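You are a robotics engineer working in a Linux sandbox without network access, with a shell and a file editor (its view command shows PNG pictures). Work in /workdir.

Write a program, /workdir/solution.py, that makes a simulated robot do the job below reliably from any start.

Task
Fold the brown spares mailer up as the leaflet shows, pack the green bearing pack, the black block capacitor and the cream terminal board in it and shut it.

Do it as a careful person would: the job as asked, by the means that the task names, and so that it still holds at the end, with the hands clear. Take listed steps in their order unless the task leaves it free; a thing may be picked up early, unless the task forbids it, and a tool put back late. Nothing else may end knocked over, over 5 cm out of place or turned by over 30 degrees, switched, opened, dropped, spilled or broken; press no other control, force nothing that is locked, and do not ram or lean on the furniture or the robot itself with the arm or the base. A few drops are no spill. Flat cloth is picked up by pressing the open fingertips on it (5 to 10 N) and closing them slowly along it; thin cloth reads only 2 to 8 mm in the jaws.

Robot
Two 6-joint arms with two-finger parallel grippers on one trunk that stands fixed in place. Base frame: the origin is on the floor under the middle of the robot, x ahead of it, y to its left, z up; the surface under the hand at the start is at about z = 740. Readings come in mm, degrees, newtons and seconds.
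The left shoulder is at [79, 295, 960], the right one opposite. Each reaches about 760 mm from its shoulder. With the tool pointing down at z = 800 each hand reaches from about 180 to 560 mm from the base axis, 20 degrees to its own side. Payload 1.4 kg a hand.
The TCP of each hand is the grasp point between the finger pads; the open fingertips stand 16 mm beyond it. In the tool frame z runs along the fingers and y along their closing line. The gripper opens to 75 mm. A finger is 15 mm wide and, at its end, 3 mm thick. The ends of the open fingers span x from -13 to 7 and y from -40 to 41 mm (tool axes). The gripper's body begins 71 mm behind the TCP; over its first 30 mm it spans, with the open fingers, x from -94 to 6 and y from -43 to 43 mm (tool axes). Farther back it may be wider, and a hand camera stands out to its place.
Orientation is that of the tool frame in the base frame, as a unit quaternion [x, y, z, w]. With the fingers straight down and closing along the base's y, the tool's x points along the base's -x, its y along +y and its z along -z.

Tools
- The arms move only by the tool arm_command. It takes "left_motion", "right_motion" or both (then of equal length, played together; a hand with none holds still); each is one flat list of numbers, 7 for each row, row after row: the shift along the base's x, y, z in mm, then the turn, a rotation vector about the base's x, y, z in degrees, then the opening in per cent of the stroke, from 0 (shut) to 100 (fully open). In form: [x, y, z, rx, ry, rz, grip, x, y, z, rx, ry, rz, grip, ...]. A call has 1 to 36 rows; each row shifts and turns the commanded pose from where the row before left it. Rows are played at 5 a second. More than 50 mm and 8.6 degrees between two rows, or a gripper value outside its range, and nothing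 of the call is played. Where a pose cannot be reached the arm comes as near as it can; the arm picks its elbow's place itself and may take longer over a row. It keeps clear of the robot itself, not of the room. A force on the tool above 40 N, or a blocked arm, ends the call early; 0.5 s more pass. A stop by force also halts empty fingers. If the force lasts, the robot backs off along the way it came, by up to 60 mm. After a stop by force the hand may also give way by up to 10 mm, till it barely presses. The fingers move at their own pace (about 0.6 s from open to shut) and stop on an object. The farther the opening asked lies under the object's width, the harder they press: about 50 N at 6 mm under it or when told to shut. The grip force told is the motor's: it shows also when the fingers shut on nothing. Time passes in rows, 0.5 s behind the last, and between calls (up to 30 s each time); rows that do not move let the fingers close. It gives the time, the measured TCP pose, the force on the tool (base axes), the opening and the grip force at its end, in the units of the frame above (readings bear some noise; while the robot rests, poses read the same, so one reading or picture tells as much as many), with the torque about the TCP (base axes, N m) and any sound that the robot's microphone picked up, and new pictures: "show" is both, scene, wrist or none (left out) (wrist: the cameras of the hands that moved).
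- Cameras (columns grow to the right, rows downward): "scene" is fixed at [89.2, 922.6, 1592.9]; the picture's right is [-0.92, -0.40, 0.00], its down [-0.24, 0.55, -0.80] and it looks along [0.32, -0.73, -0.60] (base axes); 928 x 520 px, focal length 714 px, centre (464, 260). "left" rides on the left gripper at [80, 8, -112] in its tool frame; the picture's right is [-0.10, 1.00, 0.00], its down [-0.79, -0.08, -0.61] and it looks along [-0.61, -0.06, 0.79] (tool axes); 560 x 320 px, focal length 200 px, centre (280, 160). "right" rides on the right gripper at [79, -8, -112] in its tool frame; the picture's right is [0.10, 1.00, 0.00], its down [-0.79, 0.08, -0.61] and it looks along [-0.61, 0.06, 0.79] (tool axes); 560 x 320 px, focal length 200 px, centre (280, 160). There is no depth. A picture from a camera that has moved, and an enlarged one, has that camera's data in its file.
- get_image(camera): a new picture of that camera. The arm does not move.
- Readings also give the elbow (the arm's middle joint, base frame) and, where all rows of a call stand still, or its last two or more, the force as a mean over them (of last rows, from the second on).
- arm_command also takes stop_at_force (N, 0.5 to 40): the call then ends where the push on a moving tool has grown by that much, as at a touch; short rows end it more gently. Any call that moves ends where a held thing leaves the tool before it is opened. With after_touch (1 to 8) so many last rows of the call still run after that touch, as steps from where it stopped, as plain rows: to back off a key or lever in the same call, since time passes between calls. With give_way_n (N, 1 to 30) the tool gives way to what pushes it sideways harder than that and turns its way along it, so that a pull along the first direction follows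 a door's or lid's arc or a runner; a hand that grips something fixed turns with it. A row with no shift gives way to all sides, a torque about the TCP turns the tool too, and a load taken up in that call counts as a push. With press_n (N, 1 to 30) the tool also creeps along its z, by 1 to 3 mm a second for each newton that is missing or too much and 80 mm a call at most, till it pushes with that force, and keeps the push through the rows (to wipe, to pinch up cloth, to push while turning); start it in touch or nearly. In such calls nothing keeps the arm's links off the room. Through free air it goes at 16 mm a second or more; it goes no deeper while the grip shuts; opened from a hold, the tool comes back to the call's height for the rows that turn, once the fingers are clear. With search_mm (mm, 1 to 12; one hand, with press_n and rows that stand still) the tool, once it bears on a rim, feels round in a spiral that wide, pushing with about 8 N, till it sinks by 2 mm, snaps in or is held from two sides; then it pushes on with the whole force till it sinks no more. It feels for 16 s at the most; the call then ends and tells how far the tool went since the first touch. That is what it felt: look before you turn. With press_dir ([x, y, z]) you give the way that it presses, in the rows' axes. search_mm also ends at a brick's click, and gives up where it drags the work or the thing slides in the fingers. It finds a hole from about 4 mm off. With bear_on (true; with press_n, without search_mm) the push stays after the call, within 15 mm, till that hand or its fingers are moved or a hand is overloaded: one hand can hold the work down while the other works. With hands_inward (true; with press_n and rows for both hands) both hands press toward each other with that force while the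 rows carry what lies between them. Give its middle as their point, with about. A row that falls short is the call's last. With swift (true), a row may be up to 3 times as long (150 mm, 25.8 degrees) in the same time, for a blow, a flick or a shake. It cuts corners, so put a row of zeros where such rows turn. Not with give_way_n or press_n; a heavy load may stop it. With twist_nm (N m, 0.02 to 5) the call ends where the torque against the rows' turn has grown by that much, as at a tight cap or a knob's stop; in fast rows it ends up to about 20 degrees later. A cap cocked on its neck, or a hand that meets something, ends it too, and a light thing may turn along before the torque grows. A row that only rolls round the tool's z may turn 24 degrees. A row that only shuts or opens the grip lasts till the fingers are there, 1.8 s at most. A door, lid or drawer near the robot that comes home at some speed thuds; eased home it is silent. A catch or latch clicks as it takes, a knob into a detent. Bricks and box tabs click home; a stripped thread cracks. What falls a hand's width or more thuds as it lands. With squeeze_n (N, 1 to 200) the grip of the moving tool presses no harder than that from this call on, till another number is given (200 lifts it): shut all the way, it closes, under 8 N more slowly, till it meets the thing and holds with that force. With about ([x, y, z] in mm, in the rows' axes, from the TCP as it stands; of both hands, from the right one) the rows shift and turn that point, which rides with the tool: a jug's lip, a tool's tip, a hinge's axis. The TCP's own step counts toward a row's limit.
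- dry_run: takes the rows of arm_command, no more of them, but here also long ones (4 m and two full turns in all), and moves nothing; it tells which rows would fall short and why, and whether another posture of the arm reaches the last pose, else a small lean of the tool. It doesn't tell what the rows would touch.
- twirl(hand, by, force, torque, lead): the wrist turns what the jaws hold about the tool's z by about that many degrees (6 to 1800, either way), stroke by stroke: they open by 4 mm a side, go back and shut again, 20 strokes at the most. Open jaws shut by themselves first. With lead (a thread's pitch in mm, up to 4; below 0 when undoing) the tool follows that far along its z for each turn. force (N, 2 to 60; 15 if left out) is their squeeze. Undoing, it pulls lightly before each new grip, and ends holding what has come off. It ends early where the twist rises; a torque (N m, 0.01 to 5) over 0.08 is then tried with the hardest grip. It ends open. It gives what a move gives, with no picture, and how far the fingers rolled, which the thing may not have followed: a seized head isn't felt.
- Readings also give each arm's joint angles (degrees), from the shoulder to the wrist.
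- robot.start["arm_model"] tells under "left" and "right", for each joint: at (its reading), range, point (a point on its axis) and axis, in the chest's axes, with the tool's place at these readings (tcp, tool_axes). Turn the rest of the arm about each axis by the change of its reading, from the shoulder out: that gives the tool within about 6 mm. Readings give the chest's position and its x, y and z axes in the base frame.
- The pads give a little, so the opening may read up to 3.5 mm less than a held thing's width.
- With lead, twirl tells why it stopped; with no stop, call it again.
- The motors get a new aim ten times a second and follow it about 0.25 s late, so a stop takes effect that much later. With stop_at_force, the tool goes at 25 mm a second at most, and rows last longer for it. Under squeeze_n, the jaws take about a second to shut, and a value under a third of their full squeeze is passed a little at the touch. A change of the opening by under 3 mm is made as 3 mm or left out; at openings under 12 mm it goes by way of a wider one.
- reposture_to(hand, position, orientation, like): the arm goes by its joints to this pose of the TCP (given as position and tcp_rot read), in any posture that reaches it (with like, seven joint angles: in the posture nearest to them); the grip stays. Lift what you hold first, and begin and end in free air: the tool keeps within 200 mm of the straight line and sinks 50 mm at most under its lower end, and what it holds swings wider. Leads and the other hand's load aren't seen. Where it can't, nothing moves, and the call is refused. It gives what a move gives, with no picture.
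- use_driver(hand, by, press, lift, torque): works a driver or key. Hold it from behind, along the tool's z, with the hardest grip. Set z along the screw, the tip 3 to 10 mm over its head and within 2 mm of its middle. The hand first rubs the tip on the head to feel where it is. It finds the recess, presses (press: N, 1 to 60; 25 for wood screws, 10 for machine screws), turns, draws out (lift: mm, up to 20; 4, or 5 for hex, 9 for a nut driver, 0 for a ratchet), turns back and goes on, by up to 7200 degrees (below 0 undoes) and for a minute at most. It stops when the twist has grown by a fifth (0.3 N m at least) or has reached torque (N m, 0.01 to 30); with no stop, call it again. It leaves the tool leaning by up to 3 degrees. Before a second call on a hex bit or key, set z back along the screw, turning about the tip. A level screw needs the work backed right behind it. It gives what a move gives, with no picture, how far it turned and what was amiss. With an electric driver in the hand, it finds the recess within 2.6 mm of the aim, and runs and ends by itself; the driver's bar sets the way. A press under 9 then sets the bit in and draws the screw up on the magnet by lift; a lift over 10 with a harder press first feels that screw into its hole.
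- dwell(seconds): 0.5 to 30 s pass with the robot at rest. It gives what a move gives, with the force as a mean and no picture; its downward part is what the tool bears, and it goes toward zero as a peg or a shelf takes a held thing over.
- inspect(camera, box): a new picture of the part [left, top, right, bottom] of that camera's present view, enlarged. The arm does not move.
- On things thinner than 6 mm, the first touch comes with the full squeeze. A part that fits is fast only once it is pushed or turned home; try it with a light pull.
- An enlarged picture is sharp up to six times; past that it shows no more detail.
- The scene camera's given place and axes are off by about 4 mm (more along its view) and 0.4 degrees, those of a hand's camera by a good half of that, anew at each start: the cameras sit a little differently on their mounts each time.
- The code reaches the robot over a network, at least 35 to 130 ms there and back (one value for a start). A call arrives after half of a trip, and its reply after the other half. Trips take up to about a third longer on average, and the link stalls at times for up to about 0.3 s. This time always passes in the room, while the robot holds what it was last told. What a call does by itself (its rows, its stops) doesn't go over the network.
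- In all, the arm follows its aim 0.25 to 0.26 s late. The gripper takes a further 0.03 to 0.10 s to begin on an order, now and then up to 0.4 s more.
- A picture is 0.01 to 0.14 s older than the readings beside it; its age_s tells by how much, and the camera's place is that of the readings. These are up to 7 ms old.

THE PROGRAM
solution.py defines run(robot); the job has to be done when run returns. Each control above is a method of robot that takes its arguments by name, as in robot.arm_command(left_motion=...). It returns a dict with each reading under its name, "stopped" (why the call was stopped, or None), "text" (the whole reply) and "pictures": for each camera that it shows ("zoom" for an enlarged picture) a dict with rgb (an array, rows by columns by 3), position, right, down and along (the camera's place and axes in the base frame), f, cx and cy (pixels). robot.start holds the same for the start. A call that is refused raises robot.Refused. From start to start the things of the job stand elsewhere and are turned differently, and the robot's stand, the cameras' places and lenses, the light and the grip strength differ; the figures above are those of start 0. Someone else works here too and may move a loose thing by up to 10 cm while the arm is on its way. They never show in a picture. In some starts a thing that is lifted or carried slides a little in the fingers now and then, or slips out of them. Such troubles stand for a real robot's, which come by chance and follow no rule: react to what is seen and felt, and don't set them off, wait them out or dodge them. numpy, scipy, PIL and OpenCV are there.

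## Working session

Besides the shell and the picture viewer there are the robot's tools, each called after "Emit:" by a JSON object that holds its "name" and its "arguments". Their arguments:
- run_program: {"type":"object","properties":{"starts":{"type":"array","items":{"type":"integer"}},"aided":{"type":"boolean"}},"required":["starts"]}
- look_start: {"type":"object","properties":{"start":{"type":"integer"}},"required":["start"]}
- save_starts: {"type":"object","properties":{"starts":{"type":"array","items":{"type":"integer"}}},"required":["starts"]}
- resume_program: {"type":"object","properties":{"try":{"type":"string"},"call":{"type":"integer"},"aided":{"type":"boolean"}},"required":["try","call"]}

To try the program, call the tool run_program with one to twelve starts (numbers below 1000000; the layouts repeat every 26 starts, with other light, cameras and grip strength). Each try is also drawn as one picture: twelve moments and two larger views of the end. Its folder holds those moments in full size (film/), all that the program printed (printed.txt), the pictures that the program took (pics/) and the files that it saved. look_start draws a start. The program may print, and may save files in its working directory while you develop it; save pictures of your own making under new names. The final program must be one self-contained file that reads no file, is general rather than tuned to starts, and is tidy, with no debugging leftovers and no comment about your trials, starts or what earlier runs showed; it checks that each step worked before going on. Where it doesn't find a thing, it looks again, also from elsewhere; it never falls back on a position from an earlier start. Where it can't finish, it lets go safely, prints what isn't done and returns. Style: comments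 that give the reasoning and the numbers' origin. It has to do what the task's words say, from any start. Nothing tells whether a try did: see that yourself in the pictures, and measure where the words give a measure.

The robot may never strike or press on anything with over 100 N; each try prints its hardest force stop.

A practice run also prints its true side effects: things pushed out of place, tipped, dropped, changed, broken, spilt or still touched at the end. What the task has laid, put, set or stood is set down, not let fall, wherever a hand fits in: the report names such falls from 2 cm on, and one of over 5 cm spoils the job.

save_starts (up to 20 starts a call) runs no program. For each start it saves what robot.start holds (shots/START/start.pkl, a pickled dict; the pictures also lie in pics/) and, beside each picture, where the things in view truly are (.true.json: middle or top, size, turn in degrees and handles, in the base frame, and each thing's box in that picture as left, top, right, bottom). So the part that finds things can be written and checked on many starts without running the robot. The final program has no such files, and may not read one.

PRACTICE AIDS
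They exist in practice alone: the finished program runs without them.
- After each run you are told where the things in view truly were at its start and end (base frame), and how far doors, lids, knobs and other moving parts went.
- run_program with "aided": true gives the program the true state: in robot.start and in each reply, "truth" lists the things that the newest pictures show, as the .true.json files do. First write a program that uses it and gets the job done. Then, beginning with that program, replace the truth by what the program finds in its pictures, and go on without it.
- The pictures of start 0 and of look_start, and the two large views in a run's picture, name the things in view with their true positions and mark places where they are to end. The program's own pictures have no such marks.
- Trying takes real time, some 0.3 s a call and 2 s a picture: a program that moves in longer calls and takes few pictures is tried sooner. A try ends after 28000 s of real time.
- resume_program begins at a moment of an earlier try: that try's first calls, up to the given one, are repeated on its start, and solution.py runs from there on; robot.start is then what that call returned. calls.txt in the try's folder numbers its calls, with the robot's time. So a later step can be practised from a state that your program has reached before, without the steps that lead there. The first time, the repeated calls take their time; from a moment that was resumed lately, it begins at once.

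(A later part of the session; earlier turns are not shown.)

```bash
cd /workdir; cat src/g_parts.py src/h_place.py
```

```text
# ------------------------------------------------------------------------------ moving the parts

HOME = 412              # both hands reach all of the mailer with the middle of its base at this x
PACKING_LEAN = 20       # keeps the gripper's body off the lid while the fingers are in the box
LEANS = range(10, 51, 5)        # beyond 50 degrees the hand's camera meets the table


class Dropped(Stuck):
    pass


def grip_pose(centre, floor, bearing, lean):
    """The pose that has a part's middle between the pads and the fingertips 5 mm over what it lies
    on. The hand leans toward its camera's side, which has this bearing."""
    camera = turn(Z, bearing) @ X
    axes = attitude(-camera * sin(lean) - Z * cos(lean), camera)
    pad = axes @ [-5, 0, -8] - camera * max(0, lean - 40)      # a far part is taken by its near end
    return np.array([*(centre - pad[:2]), floor + 5 + lowest(axes)]), axes


def across_length(part):
    """The quarter turns from a part's yaw at which the jaws close along its length."""
    return range(4) if part.size[0] == part.size[1] else (1, 3)


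class Handler(Watch):
    def lift(self, arm, height=90):
        """Queue the way straight up to this height over the table."""
        arm.to(by=Z * max(0, TABLE + height - arm.pose(arm.wanted)[0][2]), speed=200)

    def retreat(self):
        """After a stop: lay a held part back, let go of the card and draw both hands clear."""
        for arm in self.arms:
            arm.cancel()
        for arm in self.arms:
            source, arm.source = arm.source, None
            with suppress(Stuck):
                if source and arm.opening > 20:
                    self.lift(arm, 85)
                    self.set_down(arm.swing(source[0] + 80 * Z, source[1]), *source, arm.opening)
                arm.to().wait(2, min(OPEN, arm.opening + 15))
                if arm.pose()[0][2] < TABLE + 150:
                    arm.back(70)
                self.lift(arm, 150)
            with suppress(Stopped):
                self.play(squeeze_n=200)
        self.regain(REST)
        self.stand_by()

    def attempt(self, step, *details):
        """Do a step and stand by, or back off if it goes wrong. Tells whether it went through."""
        try:
            step(*details)
            self.stand_by()
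            return True
        except (Stopped, OutOfReach, Dropped) as trouble:
            print('TROUBLE', repr(trouble))  #d
            self.retreat()
            return False

    def grips(self, arm, part, quarters, leans):
        """The reachable grips of a part as (bearing, lean). First come those that lean least, roll
        the wrist least and keep the open fingers away from the other parts. A part that is only
        to be shifted may be taken askew if need be."""
        found = []
        for skews in [(0,), (15, -15), (30, -30)][:len(leans)]:
            for bearing in np.add.outer(part.yaw + 90 * np.array(quarters), skews).ravel():
                for lean in leans:
                    p, axes = grip_pose(part.centre, part.floor, bearing, lean)
                    if arm.reaches(p, axes) and arm.reaches(p + 50 * Z, axes):
                        tight = max(0, *(48 - np.linalg.norm(p[:2] + side * axes[:2, 1] - other.centre)
                                         for other in self.parts if other is not part for side in (-41, 41)))
                        found.append((lean + abs(arm.solve(p, axes)[5]) / 10 + 4 * tight, bearing, lean))
                        break
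            if found:
                break
        return [grip[1:] for grip in sorted(found)]

    def close_up(self, arm, part):
        """Measure a part with the camera of the hand that hovers over it."""
        view = self.view(arm.name, corners((130, 130, 25), *part.centre, part.floor))
        return self.spot(part, [view], [part.centre], 0.9)

    def pick(self, arm, part, quarters, leans):
        """Take up a part. Gives the grip's bearing and lean, the part's width in the jaws and how
        far toward the camera's side it lies off the pads, or None if no such grip is in reach."""
        sought = False      # whether a second search has borne out its place
        for _ in range(6):
            if not (grips := self.grips(arm, part, quarters, leans)):
                return None
            hover, axes = grip_pose(part.centre, part.floor, *grips[0])
            arm.swing(hover + 25 * Z - 35 * axes[:, 2], axes, OPEN).wait(2)
            self.play()
            if not (self.close_up(arm, part) or sought):
                self.lift(arm, 150)
                before = part.centre
                self.find(part)
                sought = np.linalg.norm(part.centre - before) < 6
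                continue
            near = [grip for grip in self.grips(arm, part, quarters, leans)
                    if abs(wrap(grip[0] - grips[0][0])) < 35]
            if not near or np.linalg.norm(part.centre - hover[:2]) > 25:
                continue
            bearing, lean = near[0]
            p, axes = grip_pose(part.centre, part.floor, bearing, lean)
            arm.to(p + 27 * Z, axes)
            self.settle(arm, 2)
            arm.to(p, speed=60)
            self.settle(arm, 2.5, 1)
            print('   grip miss', arm.miss(), 'lean', lean)  #d
            off = arm.miss() @ turn(Z, bearing) @ X
            if arm.miss()[2] > -7:      # else a fingertip stands on something
                arm.wait(4, 0)
                self.play()
                # Across the capacitor the fingers fit between its lugs, 9 mm in.
                width = part.size[int(abs(sin(bearing - part.yaw)) < 0.7)]
                print('   opening', arm.opening, width)  #d
                if -14 < arm.opening - width < 4 + 50 * abs(sin(2 * (bearing - part.yaw))):
                    arm.source, width = (p, axes), arm.opening + 1.5
                    arm.to(by=32 * Z, speed=80)
                    return bearing, lean, width, off
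            arm.wait(3, OPEN).to(by=50 * Z)
            sought = False
        raise Stuck(f"the {part.name} could not be picked up")

    def lower(self, arm, p, axes, width):
        """Lower the held part to 7 mm over its place. Gives the height by which it hangs up."""
        self.play()
        if arm.opening > width - 8:
            arm.to(p + 7 * Z, axes, speed=70)
            self.play()
            if arm.miss()[2] > -6:
                self.settle(arm, 2, 2)
        if arm.opening < width - 8:
            raise Dropped("a part slipped from the fingers")
        return -arm.miss()[2]

    def set_down(self, arm, p, axes, width, slide=0):
        """Let the held part bear on what is under it, slide it along and let go."""
        self.lower(arm, p, axes, width)
        arm.to(p - Z, speed=30).to(push=-2 * Z)
        if np.any(slide):
            arm.to(by=slide, push=1.2 * unit(slide) - Z, speed=25)
        arm.wait(1).to().wait(2, width + 9)
        arm.source = None

    def shift_part(self, arm, part, costs):
        """Lay a part at the cheapest of the table's places that this hand reaches, if it can be
        turned so that it can later be packed from there."""
        if not (held := self.pick(arm, part, range(4), LEANS)):
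            raise Stuck(f"the {part.name} is out of reach")
        taken, lean, width, _ = held
        laid = copy.copy(part)
        laid.floor, options = TABLE, []
        for cell in np.argsort(costs, axis=None)[:400:20]:
            laid.centre = self.table.grid.reshape(-1, 3)[cell, :2]
            inward = np.angle(complex(*(arm.points[0][:2] - laid.centre)), deg=True)
            for bearing in inward + np.array([0, 22, -22, 45, -45, 70, -70]):
                p, axes = grip_pose(laid.centre, TABLE, bearing, lean)
                if arm.reaches(p, axes) and arm.reaches(p + 50 * Z, axes):
                    laid.yaw = part.yaw + bearing - taken
                    packable = any(arm.reaches(*grip_pose(laid.centre, TABLE, laid.yaw + 90 * quarter, PACKING_LEAN), 10)
                                   for quarter in across_length(part))
                    options.append((not packable, len(options), p, axes, laid.centre, laid.yaw))
            if options:
                break
        else:
            options = [(True, 0, *grip_pose(part.centre, part.floor, taken, lean), part.centre, part.yaw)]
        _, _, p, axes, part.centre, part.yaw = min(options)
        part.floor = self.floor_at(part.centre)
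        arm.swing(p + 35 * Z, axes)
        self.set_down(arm, p, axes, width)
        arm.to(by=50 * Z, gap=min(OPEN, width + 20)).wait(2)
        self.play()
        seen = self.close_up(arm, part)
        self.lift(arm, 110)
        if not seen:
            self.find(part)

    def parking_costs(self, arm, part, goal):
        """How ill each place on the table suits a part while the mailer is placed and folded."""
        table, places = self.table, self.table.places
        centroids = np.linspace(complex(*self.box.centre) + heading(self.box.yaw) * CENTROID,
                                goal + heading(-90) * CENTROID, 5)
        # How far to the side the hands pass low over the table while they fold, with a part's radius.
        swept = np.interp(places.real - HOME, [40, 70, 195, 225, 265, 300], [355, 330, 330, 265, 265, 150])
        reach = np.abs(places - complex(*arm.points[0][:2]))
        lacks = [(8, 48 - table.room), (8, table.edge + 40 - places.real), (8, 255 - places.real),
                 (5, 50 - table.distance(table.under(self.box))),
                 (1, 280 - np.abs(places[..., None] - centroids).min(2)),
                 (3, swept + (places - goal).imag * arm.side),
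                 (1, reach - 500), (5, reach - 590), (5, 230 - reach)]
        lacks += [(5, 85 - np.abs(places - complex(*other.centre)))
                  for other in self.parts if other is not part]
        return sum(weight * np.maximum(lack, 0) for weight, lack in lacks)

    def hand_for(self, part):
        """The hand on the part's side, unless only the other one reaches it."""
        near = self.left if part.centre[1] > 0 else self.right
        return near if self.grips(near, part, range(4), LEANS) else self.other(near)

    def park(self, goal):
        """Move the parts off the blank and out of the way of its turning and folding."""
        for _ in range(7):
            gains = []
            for part in self.parts:
                arm = self.hand_for(part)
                costs = self.parking_costs(arm, part, goal)
                now = self.table.at(costs, complex(*part.centre))
                costs = costs + 0.05 * np.abs(self.table.places - complex(*part.centre))
                gains.append((now - costs.min(), arm, part, costs))
            gain, arm, part, costs = max(gains, key=lambda option: option[0])
            print('   gains', [round(g[0]) for g in gains], 'best', round(costs.min()))  #d
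            if gain < 30:
                return
            if not self.attempt(self.shift_part, arm, part, costs):
                self.find(part)

    def in_box(self, part):
        """A part's outline in the mailer's frame."""
        outline = corners(part.size) @ turn(Z, part.yaw).T + [*(part.centre - self.box.centre), 0]
        return outline @ turn(Z, self.box.yaw)

    def packed(self, part):
        return (np.abs(self.in_box(part).mean(0)[:2]) < (75, 50)).all()

    def free_span(self, side):
        """The ends of the free stretch along the box on that side of the parts that are in it."""
        taken = [side * self.in_box(part)[:, 0] for part in self.parts if self.packed(part)]
        return side * np.max(taken), side * INSIDE

    def pack_part(self, part, side, middle):
        """The parts lie across the box in a row. The first goes to `middle`; the others are lowered
        halfway between it and a side wall, then slid up to it, which leaves room for the wings."""
        arm = self.hand_for(part)
        f, box = self.box.frame(arm), self.box.frame(self.right)
        if not (held := self.pick(arm, part, across_length(part), [PACKING_LEAN])):
            self.shift_part(arm, part, np.abs(self.table.places - complex(*f.at(200, 10, 0)[:2])))
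            if not (held := self.pick(arm, part, across_length(part), [PACKING_LEAN])):
                raise OutOfReach(f"the {part.name} lies the wrong way round")
        _, _, width, off = held
        x, slide, floor = middle, 0, TABLE + CARD
        if side:
            near, far = self.free_span(side)
            spare = (abs(far - near) - part.size[1]) / 2
            x, slide = (near + far) / 2, -side * np.clip(spare - 1, 0, 12)
            if spare < 2:       # no room is left on the floor, but the box is high enough for two layers
                x, floor = np.clip(x, -40, 40), floor + 20
        here = f.axes.T @ (arm.pose(arm.wanted)[0] - f.origin)
        outward = self.box.yaw + (0 if arm.side > 0 else 180)
        p, axes = grip_pose(box.at(x - arm.side * off, -3, 0)[:2], floor, outward, PACKING_LEAN)
        arm.to(f.at(max(here[0], 200), here[1], here[2])).swing(f.at(190, -12, here[2]), axes)
        arm.to(f.at(150, -12, 82))
        for _ in range(3):
            arm.to(np.r_[p[:2], TABLE + 82] + f.way(0, -5, 0))
            self.settle(arm, 3, 2)
            hang = self.lower(arm, p, axes, width)
            print('   hang', hang)  #d
            if hang < 6:
                break
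            p = p + box.way(4 * side * (1 if hang < 25 else -1), 0, 0)      # off its neighbour, or the wall
        else:
            raise Stopped(f"the {part.name} doesn't go in")
        self.set_down(arm, p, axes, width, box.way(slide, 0, 0))
        arm.to(by=f.way(0, -3, 75), speed=80).wait(2)
        self.play()
        part.centre, part.yaw, part.floor = box.at(x + slide, -3, 0)[:2], self.box.yaw + 90, floor
        self.close_up(arm, part)
        self.lift(arm, 130)

    def pack(self):
        left, first, right = sorted(self.parts, key=lambda part: -part.centre[1])
        for part, side in ((first, 0), (left, -1), (right, 1)):
            for _ in range(4):
                if not self.attempt(self.pack_part, part, side, (left.size[1] - right.size[1]) / 2):
                    self.find(part)
                self.look({}, ["lid"])
                if self.packed(part):
                    break
            else:
                raise Stuck(f"the {part.name} could not be packed")

# ------------------------------------------------------- bringing the blank in front of the robot

# Places on the right half of the flat blank's rim that a fingertip can push, with the bearing of
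# the inward normal there.
RIM = [(40, -114.3, 90), (75, -114.3, 90), (137.3, -80, 180), (165, -53.3, 90), (190, -52, 90),
       (209, 0, 180), (212, 30, 180), (212, -30, 180), (165, 53.3, 270), (190, 52, 270),
       (137.3, 80, 180), (125.8, 182, 180), (105, 207.7, 251), (72.3, 245, 180), (30, 276, 270)]
GYRATION = 135.0    # the mean lever of the table's friction about the centroid
DIG = 0.45          # rubber fingertips grip the table by about 1, so they jam near 1; see Arm.digs
OUTLINE = np.array([complex(*corner[:2]) for *_, outline in PANELS.values() for corner in outline])


def pushes():
    """Contact, inward normal, pole and turn of each push tried. While the fingertip sticks to the
    rim, friction's ellipsoidal limit surface makes the blank turn about a pole fixed in it."""
    found = []
    for x, y, bearing in RIM + [(-x, y, 180 - bearing) for x, y, bearing in RIM]:
        for slant in (-20, 0, 20):
            contact, force = complex(x, y), heading(bearing + slant)
            rate = (np.conj(contact - CENTROID) * force).imag / GYRATION ** 2
            pole = CENTROID + 1j * force / rate
            found += [(contact, heading(bearing), pole, np.sign(rate) * length / abs(contact - pole))
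                      for length in (8, 16, 30, 50, 80, 120, 170)]
    contact, normal, pole, angle = np.array(found).T
    return contact, normal, pole, angle.real


class Placer(Handler):
    def flat_goal(self):
        """A place for the flat blank, clear of the leaflet and other things. Its wings are in easy
        reach at x = 380, but the front of its base has to be on the table."""
        goals = (np.arange(HOME, 340, -5)[:, None] + 1j * np.arange(-25, 16, 10)).ravel()
        room = self.table.at(self.table.room, goals[:, None] + heading(-90) * OUTLINE).min(1)
        best = max(380, self.table.edge + 57)
        return goals[np.argmax(10 * np.minimum(room, 14) - np.abs(goals.real - best) - np.abs(goals.imag + 5))]

    def room(self):
        """The table's room with the parts counted as things in the way."""
        return np.min([self.table.room] + [np.abs(self.table.places - complex(*part.centre)) - 33
                                           for part in self.parts], axis=0)

    def ranked_pushes(self, goal):
        """The pushes in the order of their worth, looking three pushes ahead."""
        contact, normal, pole, angle = pushes()
        feet = np.array([complex(*arm.points[0][:2]) for arm in self.arms])
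        edge, room = self.table.edge, self.room()
        centre, yaw = np.array([complex(*self.box.centre)]), np.array([heading(self.box.yaw)])
        start = centre + yaw * CENTROID
        first, total, ranking = np.arange(len(pole))[None], 0, []
        for weight in (1, 1.5, 2):
            centre, yaw = centre[:, None], yaw[:, None]
            path = [centre + yaw * (pole + (contact - pole) * np.exp(1j * angle * part))
                    for part in (0, 0.5, 1)]
            entry = self.table.at(room, path[0] - 18 * yaw * normal)
            poses = [(centre + yaw * pole * (1 - np.exp(1j * angle * part)), yaw * np.exp(1j * angle * part))
                     for part in (0.5, 1)]
            centre, yaw = poses[1]
            middle = centre + yaw * CENTROID
            span = np.abs(np.array(path)[..., None] - feet)
            fine = ((np.real(path).min(0) > max(edge + 15, 235)) & (entry > 14)
                    & ((span.max(0) < 570) & (span.min(0) > 230)).any(-1)
                    & (middle.real > min(edge + 70, start.real))
                    & (middle.real < max(goal.real + 90, start.real))
                    & (np.abs(middle.imag) < max(70, np.abs(start.imag))))
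            off = middle - goal - heading(-90) * CENTROID
            cost = np.sqrt(off.real ** 2 + 0.3 * off.imag ** 2 + (150 * np.angle(yaw * 1j)) ** 2)
            total = np.where(fine, total + weight * np.maximum(cost, 4), np.inf).ravel()
            best = np.argsort(total)[:4000]
            for place, way in poses:
                rim = place.ravel()[best, None] + way.ravel()[best, None] * OUTLINE
                total[best] += 8 * np.maximum(10 - self.table.at(room, rim), 0).sum(1)
            best = best[np.argsort(total[best])][:250]
            first, total = np.broadcast_to(first, fine.shape).ravel()[best, None], total[best, None]
            centre, yaw = centre.ravel()[best], yaw.ravel()[best]
            ranking = [*first[np.isfinite(total)], *ranking]
        return list(dict.fromkeys(ranking))

    def push_blank(self, goal, skip=0):
        """One push at the rim, with the shut fingertips sliding on the table."""
        centre, yaw = complex(*self.box.centre), heading(self.box.yaw)
        for index in self.ranked_pushes(goal)[skip:60]:
            contact, normal, pole, angle = (column[index] for column in pushes())
            track = [contact - 18 * normal] + [pole + (contact - 4 * normal - pole) * np.exp(1j * a)
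                                               for a in np.linspace(0, angle, 5)]
            track = [np.array([p.real, p.imag, TABLE]) for p in centre + yaw * np.array(track)]
            for roll, lean in product((0, 70, -70), (5, -5, 15, 25, 35)):
                for arm in sorted(self.arms, key=lambda a: np.linalg.norm(a.points[0] - track[3])):
                    out = unit((track[3] - arm.points[0]) * [1, 1, 0])
                    axes = attitude(out * sin(lean) - Z * cos(lean), turn(Z, roll) @ -out)
                    if (all(arm.reaches(p, axes) for p in (track[0], track[5], track[3],
                                                          track[0] + 60 * Z, track[5] + 90 * Z))
                            and all(arm.digs(a, axes, unit(b - a)) < DIG for a, b in zip(track, track[1:]))):
                        print('   push',arm.name,contact,lean,roll,'-> %.0f %.0f %.0f'%((q:=centre+yaw*pole*(1-np.exp(1j*angle))).real,q.imag,self.box.yaw+np.degrees(angle))); self.predicted=q,self.box.yaw+np.degrees(angle)  #d
                        return self.slide_tip(arm, [p + lowest(axes) * Z for p in track], axes)
        raise Stuck("no hand reaches a rim of the blank to push it into place")

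    def slide_tip(self, arm, track, axes):
        arm.swing(track[0] + 60 * Z, axes, gap=0).to(track[0] + 8 * Z)
        self.settle(arm, 3)
        arm.to(track[0], speed=40).to(push=-6 * Z)
        for a, b in zip(track, track[1:]):
            arm.to(b, push=-6 * Z + 5 * unit(b - a), speed=70)
        arm.wait(1).to(push=-4 * Z).to(by=3 * Z - 3 * unit(track[-1] - track[-2]))
        self.lift(arm)

    def place_blank(self, goal):
        """Turn the front wall toward the robot, where both hands reach all of the mailer."""
        skip = 0
        self.look_flat()
        for _ in range(25):
            before = self.box
            off = complex(*before.centre) - goal
            if abs(off.real) < 8 and abs(off.imag) < 22 and abs(wrap(before.yaw + 90)) < 5:
                return
            self.attempt(self.push_blank, goal, skip)
            self.look_flat()
            moved = np.linalg.norm(self.box.centre - before.centre) + 2 * abs(wrap(self.box.yaw - before.yaw))
            skip = 0 if moved > 2.5 else skip + 1
        raise Stuck("the blank could not be pushed into place")

    def set_out(self):
        views = self.calibrate()
        for part in self.parts:
            self.find(part, views)
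        self.table = Table(views, self.box, self.parts)
        goal = self.flat_goal()
        print('edge', self.table.edge, 'goal', goal)  #d
        self.park(goal)
        self.place_blank(goal)
```

```bash
cd /workdir; cat src/d_sight.py; cat lg.sh b.sh mk.sh
```

```text
# --------------------------------------------------------------------------------------- seeing

EDGE_BIAS = 0.35    # pixels by which bright card seems to stand out over the dark table


class View:
    """A picture, and the place and axes (right, down, along) of the camera that took it.

    `slack` is how far off these may be, in mm and degrees, and `cast` the table's hue in this
    camera. The `hidden` solids, each given by its corners, are blacked out.
    """

    def __init__(self, picture, position, axes, slack, cast=None, hidden=()):
        self.position, self.axes, self.slack = np.array(position, float), axes, slack
        self.f, self.middle = picture["f"], np.array([picture["cx"], picture["cy"]])
        rgb = cv2.GaussianBlur(picture["rgb"].astype(np.float32), (0, 0), 0.7) + 4
        self.size = np.array(rgb.shape[1::-1])
        self.shown = np.ones(rgb.shape[:2], np.float32)
        for solid in hidden:
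            if self.local(solid)[:, 2].min() > 10:
                cv2.fillConvexPoly(self.shown, cv2.convexHull(np.int32(self.project(solid))), 0)
        self.light = rgb.mean(2) * self.shown
        self.tint = rgb @ np.float32([1.25, -0.5, -0.5])
        hue = -np.diff(np.log(cv2.GaussianBlur(rgb, (0, 0), 1)), axis=2)
        if cast is None:
            # The greenest of what lies before the robot is the table. Its sheen pales that hue by
            # up to 0.15, so the card, which is matt, then puts the cast right.
            pixels = self.project(table_grid(10, (350, 620), (-370, 370)))
            hues = self.read(hue, pixels)[self.read(self.shown, pixels) > 0.9]
            cast = np.median(hues[hues[:, 0] < np.percentile(hues[:, 0], 10) + 0.12], axis=0)
            card = hues[np.linalg.norm(hues - cast - BROWN[0], axis=1) < 0.18]
            cast = np.float32(np.median(card, axis=0) - BROWN[0]) if len(card) > 30 else cast
        self.cast, self.hue = cast, hue - cast
        self.card, self.table = self.like(*BROWN), self.like(*BARE)
        self.coarse = cv2.resize(self.card - np.maximum(self.table, 0.3 * (self.shown - self.card)), None,
                                 fx=0.25, fy=0.25, interpolation=cv2.INTER_AREA)

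    def like(self, hue, spread):
        """From 1 for pixels of that hue to 0 for those farther from it than the spread."""
        distance = np.linalg.norm((self.hue - np.float32(hue)) / np.float32(spread), axis=2)
        return np.clip(3 - 3 * distance, 0, 1) * self.shown

    def local(self, points):
        return (points - self.position) @ self.axes

    def project(self, points):
        local = self.local(points)
        return self.middle + self.f * local[..., :2] / np.maximum(local[..., 2:], 1)

    def rays(self, pixels):
        flat = (pixels - self.middle) / self.f
        return flat @ self.axes[:, :2].T + self.axes[:, 2]

    def read(self, image, pixels):
        """The image's values between its pixels, and 0 outside it."""
        places = np.float32(pixels - 0.5).reshape(len(pixels), -1, 2)
        values = cv2.remap(image, places, None, cv2.INTER_LINEAR)
        return values.reshape(pixels.shape[:-1] + image.shape[2:])


def table_grid(step, xs=(100, 800), ys=(-560, 600), z=TABLE):
    """Points on a level plane: rows go with x and columns with y."""
    x, y = np.meshgrid(np.arange(*xs, step), np.arange(*ys, step), indexing="ij")
    return np.dstack([x, y, np.full(x.shape, z)])


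NAMES = list(PANELS)
PIVOTS, CREASES = (np.array([panel[i] for panel in PANELS.values()]) for i in (1, 2))


def lineage(name):
    return [name] + lineage(PANELS[name][0]) if name else []


def die_cut_samples():
    """A map of the flat die-cut, a pixel to the mm, that holds each panel's number plus one, and
    points every 6 mm round each panel with their outline's direction and their panel's number."""
    sheet, points = np.zeros((600, 600), np.uint8), []
    for number, (*_, outline) in enumerate(PANELS.values()):
        cv2.fillPoly(sheet, [np.int32(np.round(16 * (outline[:, :2] + 299.5)))], number + 1, shift=4)
        for a, b in zip(outline, np.roll(outline, -1, 0)):
            count = int(np.linalg.norm(b - a) / 6)
            points += [(*(a + (b - a) * (i + 0.5) / count), *unit(b - a), number) for i in range(count)]
    points = np.array(points)
    tabs = (np.abs(points[:, 0]) == INNER_END) & (np.abs(np.abs(points[:, 1]) - 30) < 13)
    return sheet, points[~tabs, :3], points[~tabs, 3:6], points[~tabs, 6].astype(int)


SHEET, RIM_POINTS, RIM_WAYS, RIM_PANELS = die_cut_samples()
MOVED_BY = np.array([[crease in lineage(name) for crease in NAMES] for name in NAMES])


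def depths(axes, origins, view, pixels):
    """For each panel and pixel, the depth at which the pixel's ray meets it, or infinity."""
    eye = np.einsum("pij,pi->pj", axes, view.position - origins)[:, None]
    rays = view.rays(pixels) @ axes
    depth = -eye[..., 2] / np.where(rays[..., 2] == 0, 1e-9, rays[..., 2])
    cell = np.clip(eye[..., :2] + depth[..., None] * rays[..., :2] + 300, 0, 599).astype(int)
    met = SHEET[cell[..., 1], cell[..., 0]] == np.arange(1, len(NAMES) + 1)[:, None]
    return np.where(met & (depth > 0), depth, np.inf)


class Edges:
    """The edges of the mailer that a view should show. Cut edges of the card are dark, so what
    shows is the outline of the face that is turned to the camera."""

    def __init__(self, box, view):
        axes, origins = box.placed()
        facing = np.sign(((view.position - origins) * axes[:, :, 2]).sum(1))
        normals = axes[:, :, 2] * facing[:, None]
        own = RIM_PANELS
        points = np.einsum("pij,pj->pi", axes[own], RIM_POINTS) + origins[own] + normals[own] * CARD / 2
        pixels, depth = view.project(points), view.local(points)[:, 2]
        way = view.project(points + np.einsum("pij,pj->pi", axes[own], RIM_WAYS)) - pixels
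        length = np.linalg.norm(way, axis=1) + 1e-9
        outward = way[:, ::-1] * [-1, 1] * (facing[own] / length)[:, None]
        scale = view.f / np.maximum(depth, 1)
        before = depths(axes, origins, view, pixels - outward * scale[:, None])
        beyond = depths(axes, origins, view, pixels + outward * 4 * scale[:, None])
        before[own, np.arange(len(own))] = np.inf
        free = np.isinf(beyond.min(0))
        behind = beyond.argmin(0)
        flush = (~free & ((normals[behind] * normals[own]).sum(1) > cos(25))
                 & (((points - origins[behind]) * normals[behind]).sum(1) < 4))
        shown = ((before.min(0) > depth) & ~flush & (depth > 40) & (length > 0.3 * scale)
                 & (view.read(view.shown, pixels + 4 * outward) > 0.9))
        self.view, self.panels, self.points = view, own[shown], points[shown]
        self.pixels, self.outward, self.free = pixels[shown], outward[shown], free[shown]
        self.scale = scale[shown]

    def evidence(self, reach):
        """Offsets across each edge, in pixels, and how much the picture there looks like it, from
        0 to 1. Against the table the tint drops by a quarter of the brightness or more; against
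        other card only the shade changes."""
        step = max(0.5, reach / 12)
        lag = int(np.ceil(1.2 / step))
        offsets = np.arange(-int(reach / step) - 2 * lag, int(reach / step) + 2 * lag + 1) * step
        pixels = self.pixels[:, None] + self.outward[:, None] * offsets[:, None]
        tint, light, card = (self.view.read(image, pixels)
                             for image in (self.view.tint, self.view.light, self.view.card))
        inner, outer = slice(lag, -3 * lag), slice(3 * lag, -lag)
        level = np.maximum(light[:, inner], light[:, outer]) + 8
        strength = (tint[:, inner] - tint[:, outer]) / level * (light[:, outer] > 1)
        shade = np.abs(light[:, inner] - light[:, outer]) / level * card[:, 4 * lag:]
        strength = np.where(self.free[:, None], strength, np.maximum(strength, 1.2 * shade))
        return offsets[2 * lag:-2 * lag], np.clip(strength, 0, 1) * card[:, :-4 * lag] ** 0.3

    def matches(self, reach):
        """The offset at which each edge shows, and whether it does."""
        offsets, strength = self.evidence(reach)
        best = np.argmax(strength * np.exp(-0.5 * (offsets / reach) ** 2), axis=1)
        best, each = np.clip(best, 1, len(offsets) - 2), np.arange(len(strength))
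        a, b, c = (strength[each, best + i] for i in (-1, 0, 1))
        peak = np.clip(0.5 * (a - c) / np.minimum(a - 2 * b + c, -1e-6), -1, 1)
        return offsets[best] + peak * (offsets[1] - offsets[0]), b > 0.08


def fit(box, views, place, creases, reaches=(12, 8, 6, 4, 3, 2, 2)):
    """Move the model and the cameras till the model's edges lie on those in the pictures.

    `place` (mm, degrees) and `creases` (degrees, by name) say how far each may be expected to
    move. Edges are sought within the `reaches`, in mm. The result is the share
    of each view's edges that were found, and the covariance of all that was fitted.
    """
    slack = np.r_[place[0], place[0], place[1], [creases.get(name, 1e-3) for name in NAMES],
                  np.ravel([[*np.repeat(view.slack, 3), 0.4] for view in views])]
    moved, first = np.zeros(len(slack)), 3 + len(NAMES)
    for reach in reaches:
        axes, origins = box.placed()
        pivots = np.einsum("pij,pj->pi", axes, PIVOTS) + origins
        lines = np.einsum("pij,pj->pi", axes, CREASES)
        rows, misses, widths, shares = [], [], [], []
        for number, view in enumerate(views):
            edges = Edges(box, view)
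            if not len(edges.points):
                shares.append(0)
                continue
            pixels = max(1.5, reach * np.median(edges.scale))
            offset, found = edges.matches(pixels)
            local = view.local(edges.points)
            slope = np.c_[edges.outward, -(edges.outward * local[:, :2]).sum(1) / local[:, 2]]
            world = slope @ view.axes.T
            row = np.zeros((len(local), len(slack)))
            row[:, :2] = world[:, :2]
            row[:, 2] = np.radians(np.cross(edges.points - origins[0], world)[:, 2])
            row[:, 3:first] = MOVED_BY[edges.panels] * np.radians(
                (np.cross(lines, edges.points[:, None] - pivots) * world[:, None]).sum(2))
            row[:, first + 7 * number:][:, :7] = np.c_[-slope, np.radians(np.cross(slope, local)),
                                                       edges.free / edges.scale]
            rows.append(row[found])
            offset -= edges.free * (EDGE_BIAS + moved[first + 7 * number + 6])
            misses.append((offset / edges.scale)[found])
            widths.append((0.4 * pixels / edges.scale)[found])
            shares.append((found & (np.abs(offset) < 0.6 * pixels))[edges.free].sum())
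        if not rows:
            return shares, np.diag(slack ** 2)
        rows, misses, widths = np.vstack(rows), np.concatenate(misses), np.concatenate(widths)
        step = np.zeros(len(slack))
        for _ in range(4):
            # Neighbouring points err alike, so each counts as if twice as uncertain.
            weights = 1 / (2 * widths) ** 2 / (1 + ((misses - rows @ step) / widths) ** 2) ** 2
            normal = (rows.T * weights) @ rows + np.diag(slack ** -2.0)
            step = np.linalg.solve(normal, (rows.T * weights) @ misses - moved / slack ** 2)
        moved += step
        box.centre, box.yaw = box.centre + step[:2], box.yaw + step[2]
        box.angles = {name: box.angles[name] + change for name, change in zip(NAMES, step[3:])}
        for view, change in zip(views, step[first:].reshape(-1, 7)):
            view.position = view.position + view.axes @ change[:3]
            view.axes = view.axes @ spin(change[3:6])
    return shares, np.linalg.inv(normal)


def cover(box, views):
    """How much card, less table, the views show within the model's silhouette, in square mm."""
    outlines = [outline @ axes.T + origin for axes, origin, (*_, outline) in zip(*box.placed(), PANELS.values())]
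    ends, total = np.cumsum([len(outline) for outline in outlines])[:-1], 0
    for view in views:
        mask = np.zeros(view.coarse.shape, np.uint8)
        for outline in np.split(np.int32(4 * view.project(np.vstack(outlines)) - 8), ends):
            cv2.fillPoly(mask, [outline], 1, shift=4)
        total += (view.coarse * mask).sum() * (4 * np.linalg.norm(view.position - [*box.centre, TABLE]) / view.f) ** 2
    return total


def agreement(box, views):
    """How well the model fits. Each point of an edge counts from -0.3, if nothing shows within 4 mm
    of it, to 0.7; card that the silhouette covers counts the same for 6 x 5 mm."""
    total = cover(box, views) / 45
    for view in views:
        edges = Edges(box, view)
        if len(edges.points):
            reach = max(2, 4 * np.median(edges.scale))
            offsets, strength = edges.evidence(reach)
            total += (np.minimum(strength / 0.3, 1) * np.exp(-(offsets / reach) ** 2)).max(1).sum()
            total -= 0.3 * len(strength)
    return total


def locate(box, views, loose):
    """The mailer near a guess: slide the model onto the card, try the loose creases at all angles,
    then fit every edge. Gives its agreement, the share of its outline that was found, and itself."""
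    for step in (32, 16, 8, 4):
        moves = np.vstack([[0, 0, 0], np.eye(3), -np.eye(3)]) * [step, step, step / 2]
        for _ in range(6):
            box, last = max((box.but({}, move) for move in moves), key=lambda box: cover(box, views)), box
            if box.yaw == last.yaw and (box.centre == last.centre).all():
                break
    views = [copy.copy(view) for view in views]
    slack = {name: 6 if name in loose else 2 for name in NAMES[1:]}
    fit(box, views, (8, 3), slack, (12, 8, 5))
    for name in loose:
        trials = [box] + [box.but({name: angle}) for angle in range(-30, 135, 6)]
        box = trials[np.argmax([agreement(trial, views) + 5 * (trial is box) for trial in trials])]
    found, _ = fit(box, views, (4, 2), slack, (8, 6, 4, 3, 2, 2))
    return agreement(box, views), sum(found) / max(sum(Edges(box, view).free.sum() for view in views), 99), box


def flat_candidates(views, count=3):
    """The likeliest places of the flat blank: card where it would lie, table all round it."""
    step = 6
    grid = table_grid(step, (-50, 950), (-620, 620), TABLE + CARD)
    evidence = sum(view.read(view.card - view.table, view.project(grid)) for view in views)
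    inside = cv2.resize(np.float32(SHEET > 0), None, fx=1 / step, fy=1 / step, interpolation=cv2.INTER_AREA)
    template = 2 * inside - cv2.dilate(inside, np.ones((7, 7)))
    middle, found = (len(inside) - 1) / 2, []
    for yaw in range(0, 360, 4):
        turned = cv2.warpAffine(template, cv2.getRotationMatrix2D((middle, middle), -yaw, 1), template.shape)
        _, score, _, (column, row) = cv2.minMaxLoc(cv2.matchTemplate(evidence, turned.T.copy(), cv2.TM_CCORR))
        found.append((score, yaw, grid[row, column, :2] + middle * step))
    best = []
    for _, yaw, centre in sorted(found, key=lambda candidate: -candidate[0]):
        if all(abs(wrap(yaw - box.yaw)) > 20 for box in best):
            best.append(Mailer(centre, wrap(yaw)))
    return best[:count]


def part_evidence(part, view, grid, step):
    """On a level grid: 1 where the view shows the part's hues, with the gaps that print and brass
    leave in them closed up, and -1 where it shows card or table."""
    pixels = view.project(grid)
    own = view.read(np.max([view.like(*hue) for hue in part.hues], axis=0), pixels)
    own = cv2.morphologyEx(own, cv2.MORPH_CLOSE, disc(part.gaps / step / 2))
    return own - view.read(np.maximum(view.card, view.table), pixels) * (1 - own)


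def disc(radius):
    return cv2.getStructuringElement(cv2.MORPH_ELLIPSE, (2 * round(radius) + 1,) * 2)


def part_candidates(part, views, count=3):
    """The likeliest places of a part: blobs of its hue and size, as many views agree."""
    step = 4
    grid = table_grid(step, z=TABLE + 12)
    radius = step * np.hypot(*np.mgrid[-13:14, -13:14])
    inside, ring = np.float32(radius < 18), np.float32((radius > 40) & (radius < 52))
    votes = 0
    for view in views:
        evidence = part_evidence(part, view, grid, step)
        votes += (np.maximum(cv2.filter2D(evidence, -1, inside / inside.sum()), 0)
                  * np.maximum(cv2.filter2D(-evidence, -1, ring / ring.sum()), 0) ** 2)
    found = []
    for _ in range(count):
        column, row = cv2.minMaxLoc(votes)[3]
        found.append(grid[row, column, :2])
        cv2.circle(votes, (column, row), 12, 0, -1)
    return found


def slopes(image):
    """An image's steepest slope in any channel, as a complex number with its direction doubled, so
    that a step up and a step down along the same line are alike."""
    slope = np.atleast_3d(cv2.Sobel(image, -1, 1, 0) + 1j * cv2.Sobel(image, -1, 0, 1)) / 8
    slope = (slope ** 2).sum(2)
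    return slope / np.sqrt(np.abs(slope) + 1e-9)


def part_template(part, view, place, yaw, level, half=56):
    """What the part would give at that place, on a level grid: its hues and the lines round its
    silhouette and its top."""
    inside, top = np.zeros((2, 2 * half + 1, 2 * half + 1), np.float32)
    for solid in part.solids:
        rays = solid @ turn(Z, yaw).T + place - view.position
        flat = (view.position + rays * (level - view.position[2]) / rays[:, 2:] - place)[:, 1::-1] + half
        cv2.fillConvexPoly(inside, cv2.convexHull(np.int32(16 * flat)), 1, shift=4)
        cv2.fillConvexPoly(top, cv2.convexHull(np.int32(16 * flat[1::2])), 1, shift=4)
    lines = slopes(cv2.GaussianBlur(np.dstack([inside, top]), (0, 0), 1))
    lines /= np.abs(lines).sum()
    inside = cv2.dilate(inside, disc(part.bleed * np.linalg.norm(view.position - place) / view.f))
    ring = cv2.dilate(inside, disc(6)) - inside
    return np.float32(np.dstack([(inside / inside.sum() - ring / ring.sum()) / 2, lines.real, lines.imag]))


def match_part(part, views, guess, floor, reach=20, half=56):
    """Lay the part, as each camera would see it, on the pictures near a guess. Gives the score (up
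    to 1 for its hues and 1 for its edges), the centre and the yaw. Of many views the four nearest
    that show the part's hues there are used; the better half of them makes the score."""
    place, level = np.r_[np.round(guess), floor], floor + 10
    yaws, scores = np.arange(0, part.period, 3), []
    grid = table_grid(1, *(place[:2, None] + [-half - reach, half + reach + 1]), level)
    for view in sorted(views, key=lambda view: np.linalg.norm(view.position - place)):
        evidence = part_evidence(part, view, grid, 1)
        if len(scores) == 4 or np.mean(evidence[half:-half, half:-half] > 0.5) < 0.2:
            continue
        pixels = view.project(grid)
        lines = slopes(np.dstack([np.log(view.read(view.light, pixels) + 4), view.read(view.hue, pixels)]))
        # A step by a fifth counts fully; it is spread over 3 mm, or over 3 pixels where these are larger.
        full = 0.2 / 3 / max(1, np.linalg.norm(view.position - place) / view.f)
        lines /= np.maximum(np.abs(lines), full)
        seen = np.float32(np.dstack([evidence, lines.real, lines.imag]))
        scores.append([cv2.matchTemplate(seen, part_template(part, view, place, yaw, level), cv2.TM_CCORR)
                       for yaw in yaws])
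    if not scores:
        return 0, guess, 0
    total = (np.maximum(scores, 0) ** 2).sum(0)
    best = np.unravel_index(total.argmax(), total.shape)
    each = np.sort([score[best[0]][best[1:]] for score in scores])
    return each[len(each) // 2:].mean(), place[:2] + best[1:] - reach, yaws[best[0]]


class Table:
    """The table's front edge, and how much room each place has to the things that stay on it."""
    STEP = 5

    def __init__(self, views, box, parts):
        self.grid = table_grid(self.STEP)
        self.places = self.grid[..., 0] + 1j * self.grid[..., 1]
        votes = 0
        for view in views:
            rays = view.position - self.grid
            steep = rays[..., 2] > 0.45 * np.linalg.norm(rays, axis=2)      # flat rays land far off
            votes += steep & (view.read(view.table, view.project(self.grid)) > 0.7)
        bare = votes >= 2
        columns = bare.any(0) & (np.abs(self.places[0].imag) < 420)
        self.edge = np.percentile(self.places[bare.argmax(0), 0].real[columns], 25)
        free = bare | (self.places.real < self.edge + 15) | (self.distance(self.under(box)) < 15)
        for part in parts:
            free |= np.abs(self.places - complex(*part.centre)) < 55
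        free = cv2.morphologyEx(np.uint8(free), cv2.MORPH_CLOSE, disc(1))
        self.room = self.distance(free == 0)

    def distance(self, taken):
        return self.STEP * cv2.distanceTransform(np.uint8(~taken), cv2.DIST_L2, 5)

    def under(self, box):
        """The places that the flat blank covers."""
        return on_sheet((self.places - complex(*box.centre)) / heading(box.yaw))

    def at(self, values, places):
        cells = (places - self.places[0, 0]) / self.STEP
        return values[np.clip(np.round(cells.real), 0, values.shape[0] - 1).astype(int),
                      np.clip(np.round(cells.imag), 0, values.shape[1] - 1).astype(int)]


def on_sheet(places):
    return SHEET[tuple(np.clip(part + 300, 0, 599).astype(int) for part in (places.imag, places.real))] > 0
#!/bin/bash
# lg.sh run from to : compact log
sed -n "/${2:-.}/,/${3:-ZZZZ}/p" /workdir/runs/$1/log.txt | grep -v "File \|~~~\|^    [a-z]\|<function\|^before\|^after\|^moved\|\^\^\^" | sed 's/ dq \[[^]]*\]//; s/  */ /g; s/\[ /[/g; s/,tilt0//; s/; the commanded pose.*//; s/out of reach, approached as far as the arm can/OOR/' | awk '{ if ($0 ~ /^ (r|l) tip|^ share/) printf " %s", $0; else printf "\n%s", $0 } END {print ""}' | cut -c1-230
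#!/bin/bash
# b.sh main.py : build a development solution.py
cd /workdir; cat src/[a-z]_*.py src/dev.py $1 > solution.py
#!/bin/bash
# mk.sh main.py "mock args"
cd /workdir; cat src/[a-z]_*.py src/dev.py $1 > tmp/s1.py; OMP_NUM_THREADS=1 timeout 550 python3 mock/go.py "$2" tmp/s1.py
```

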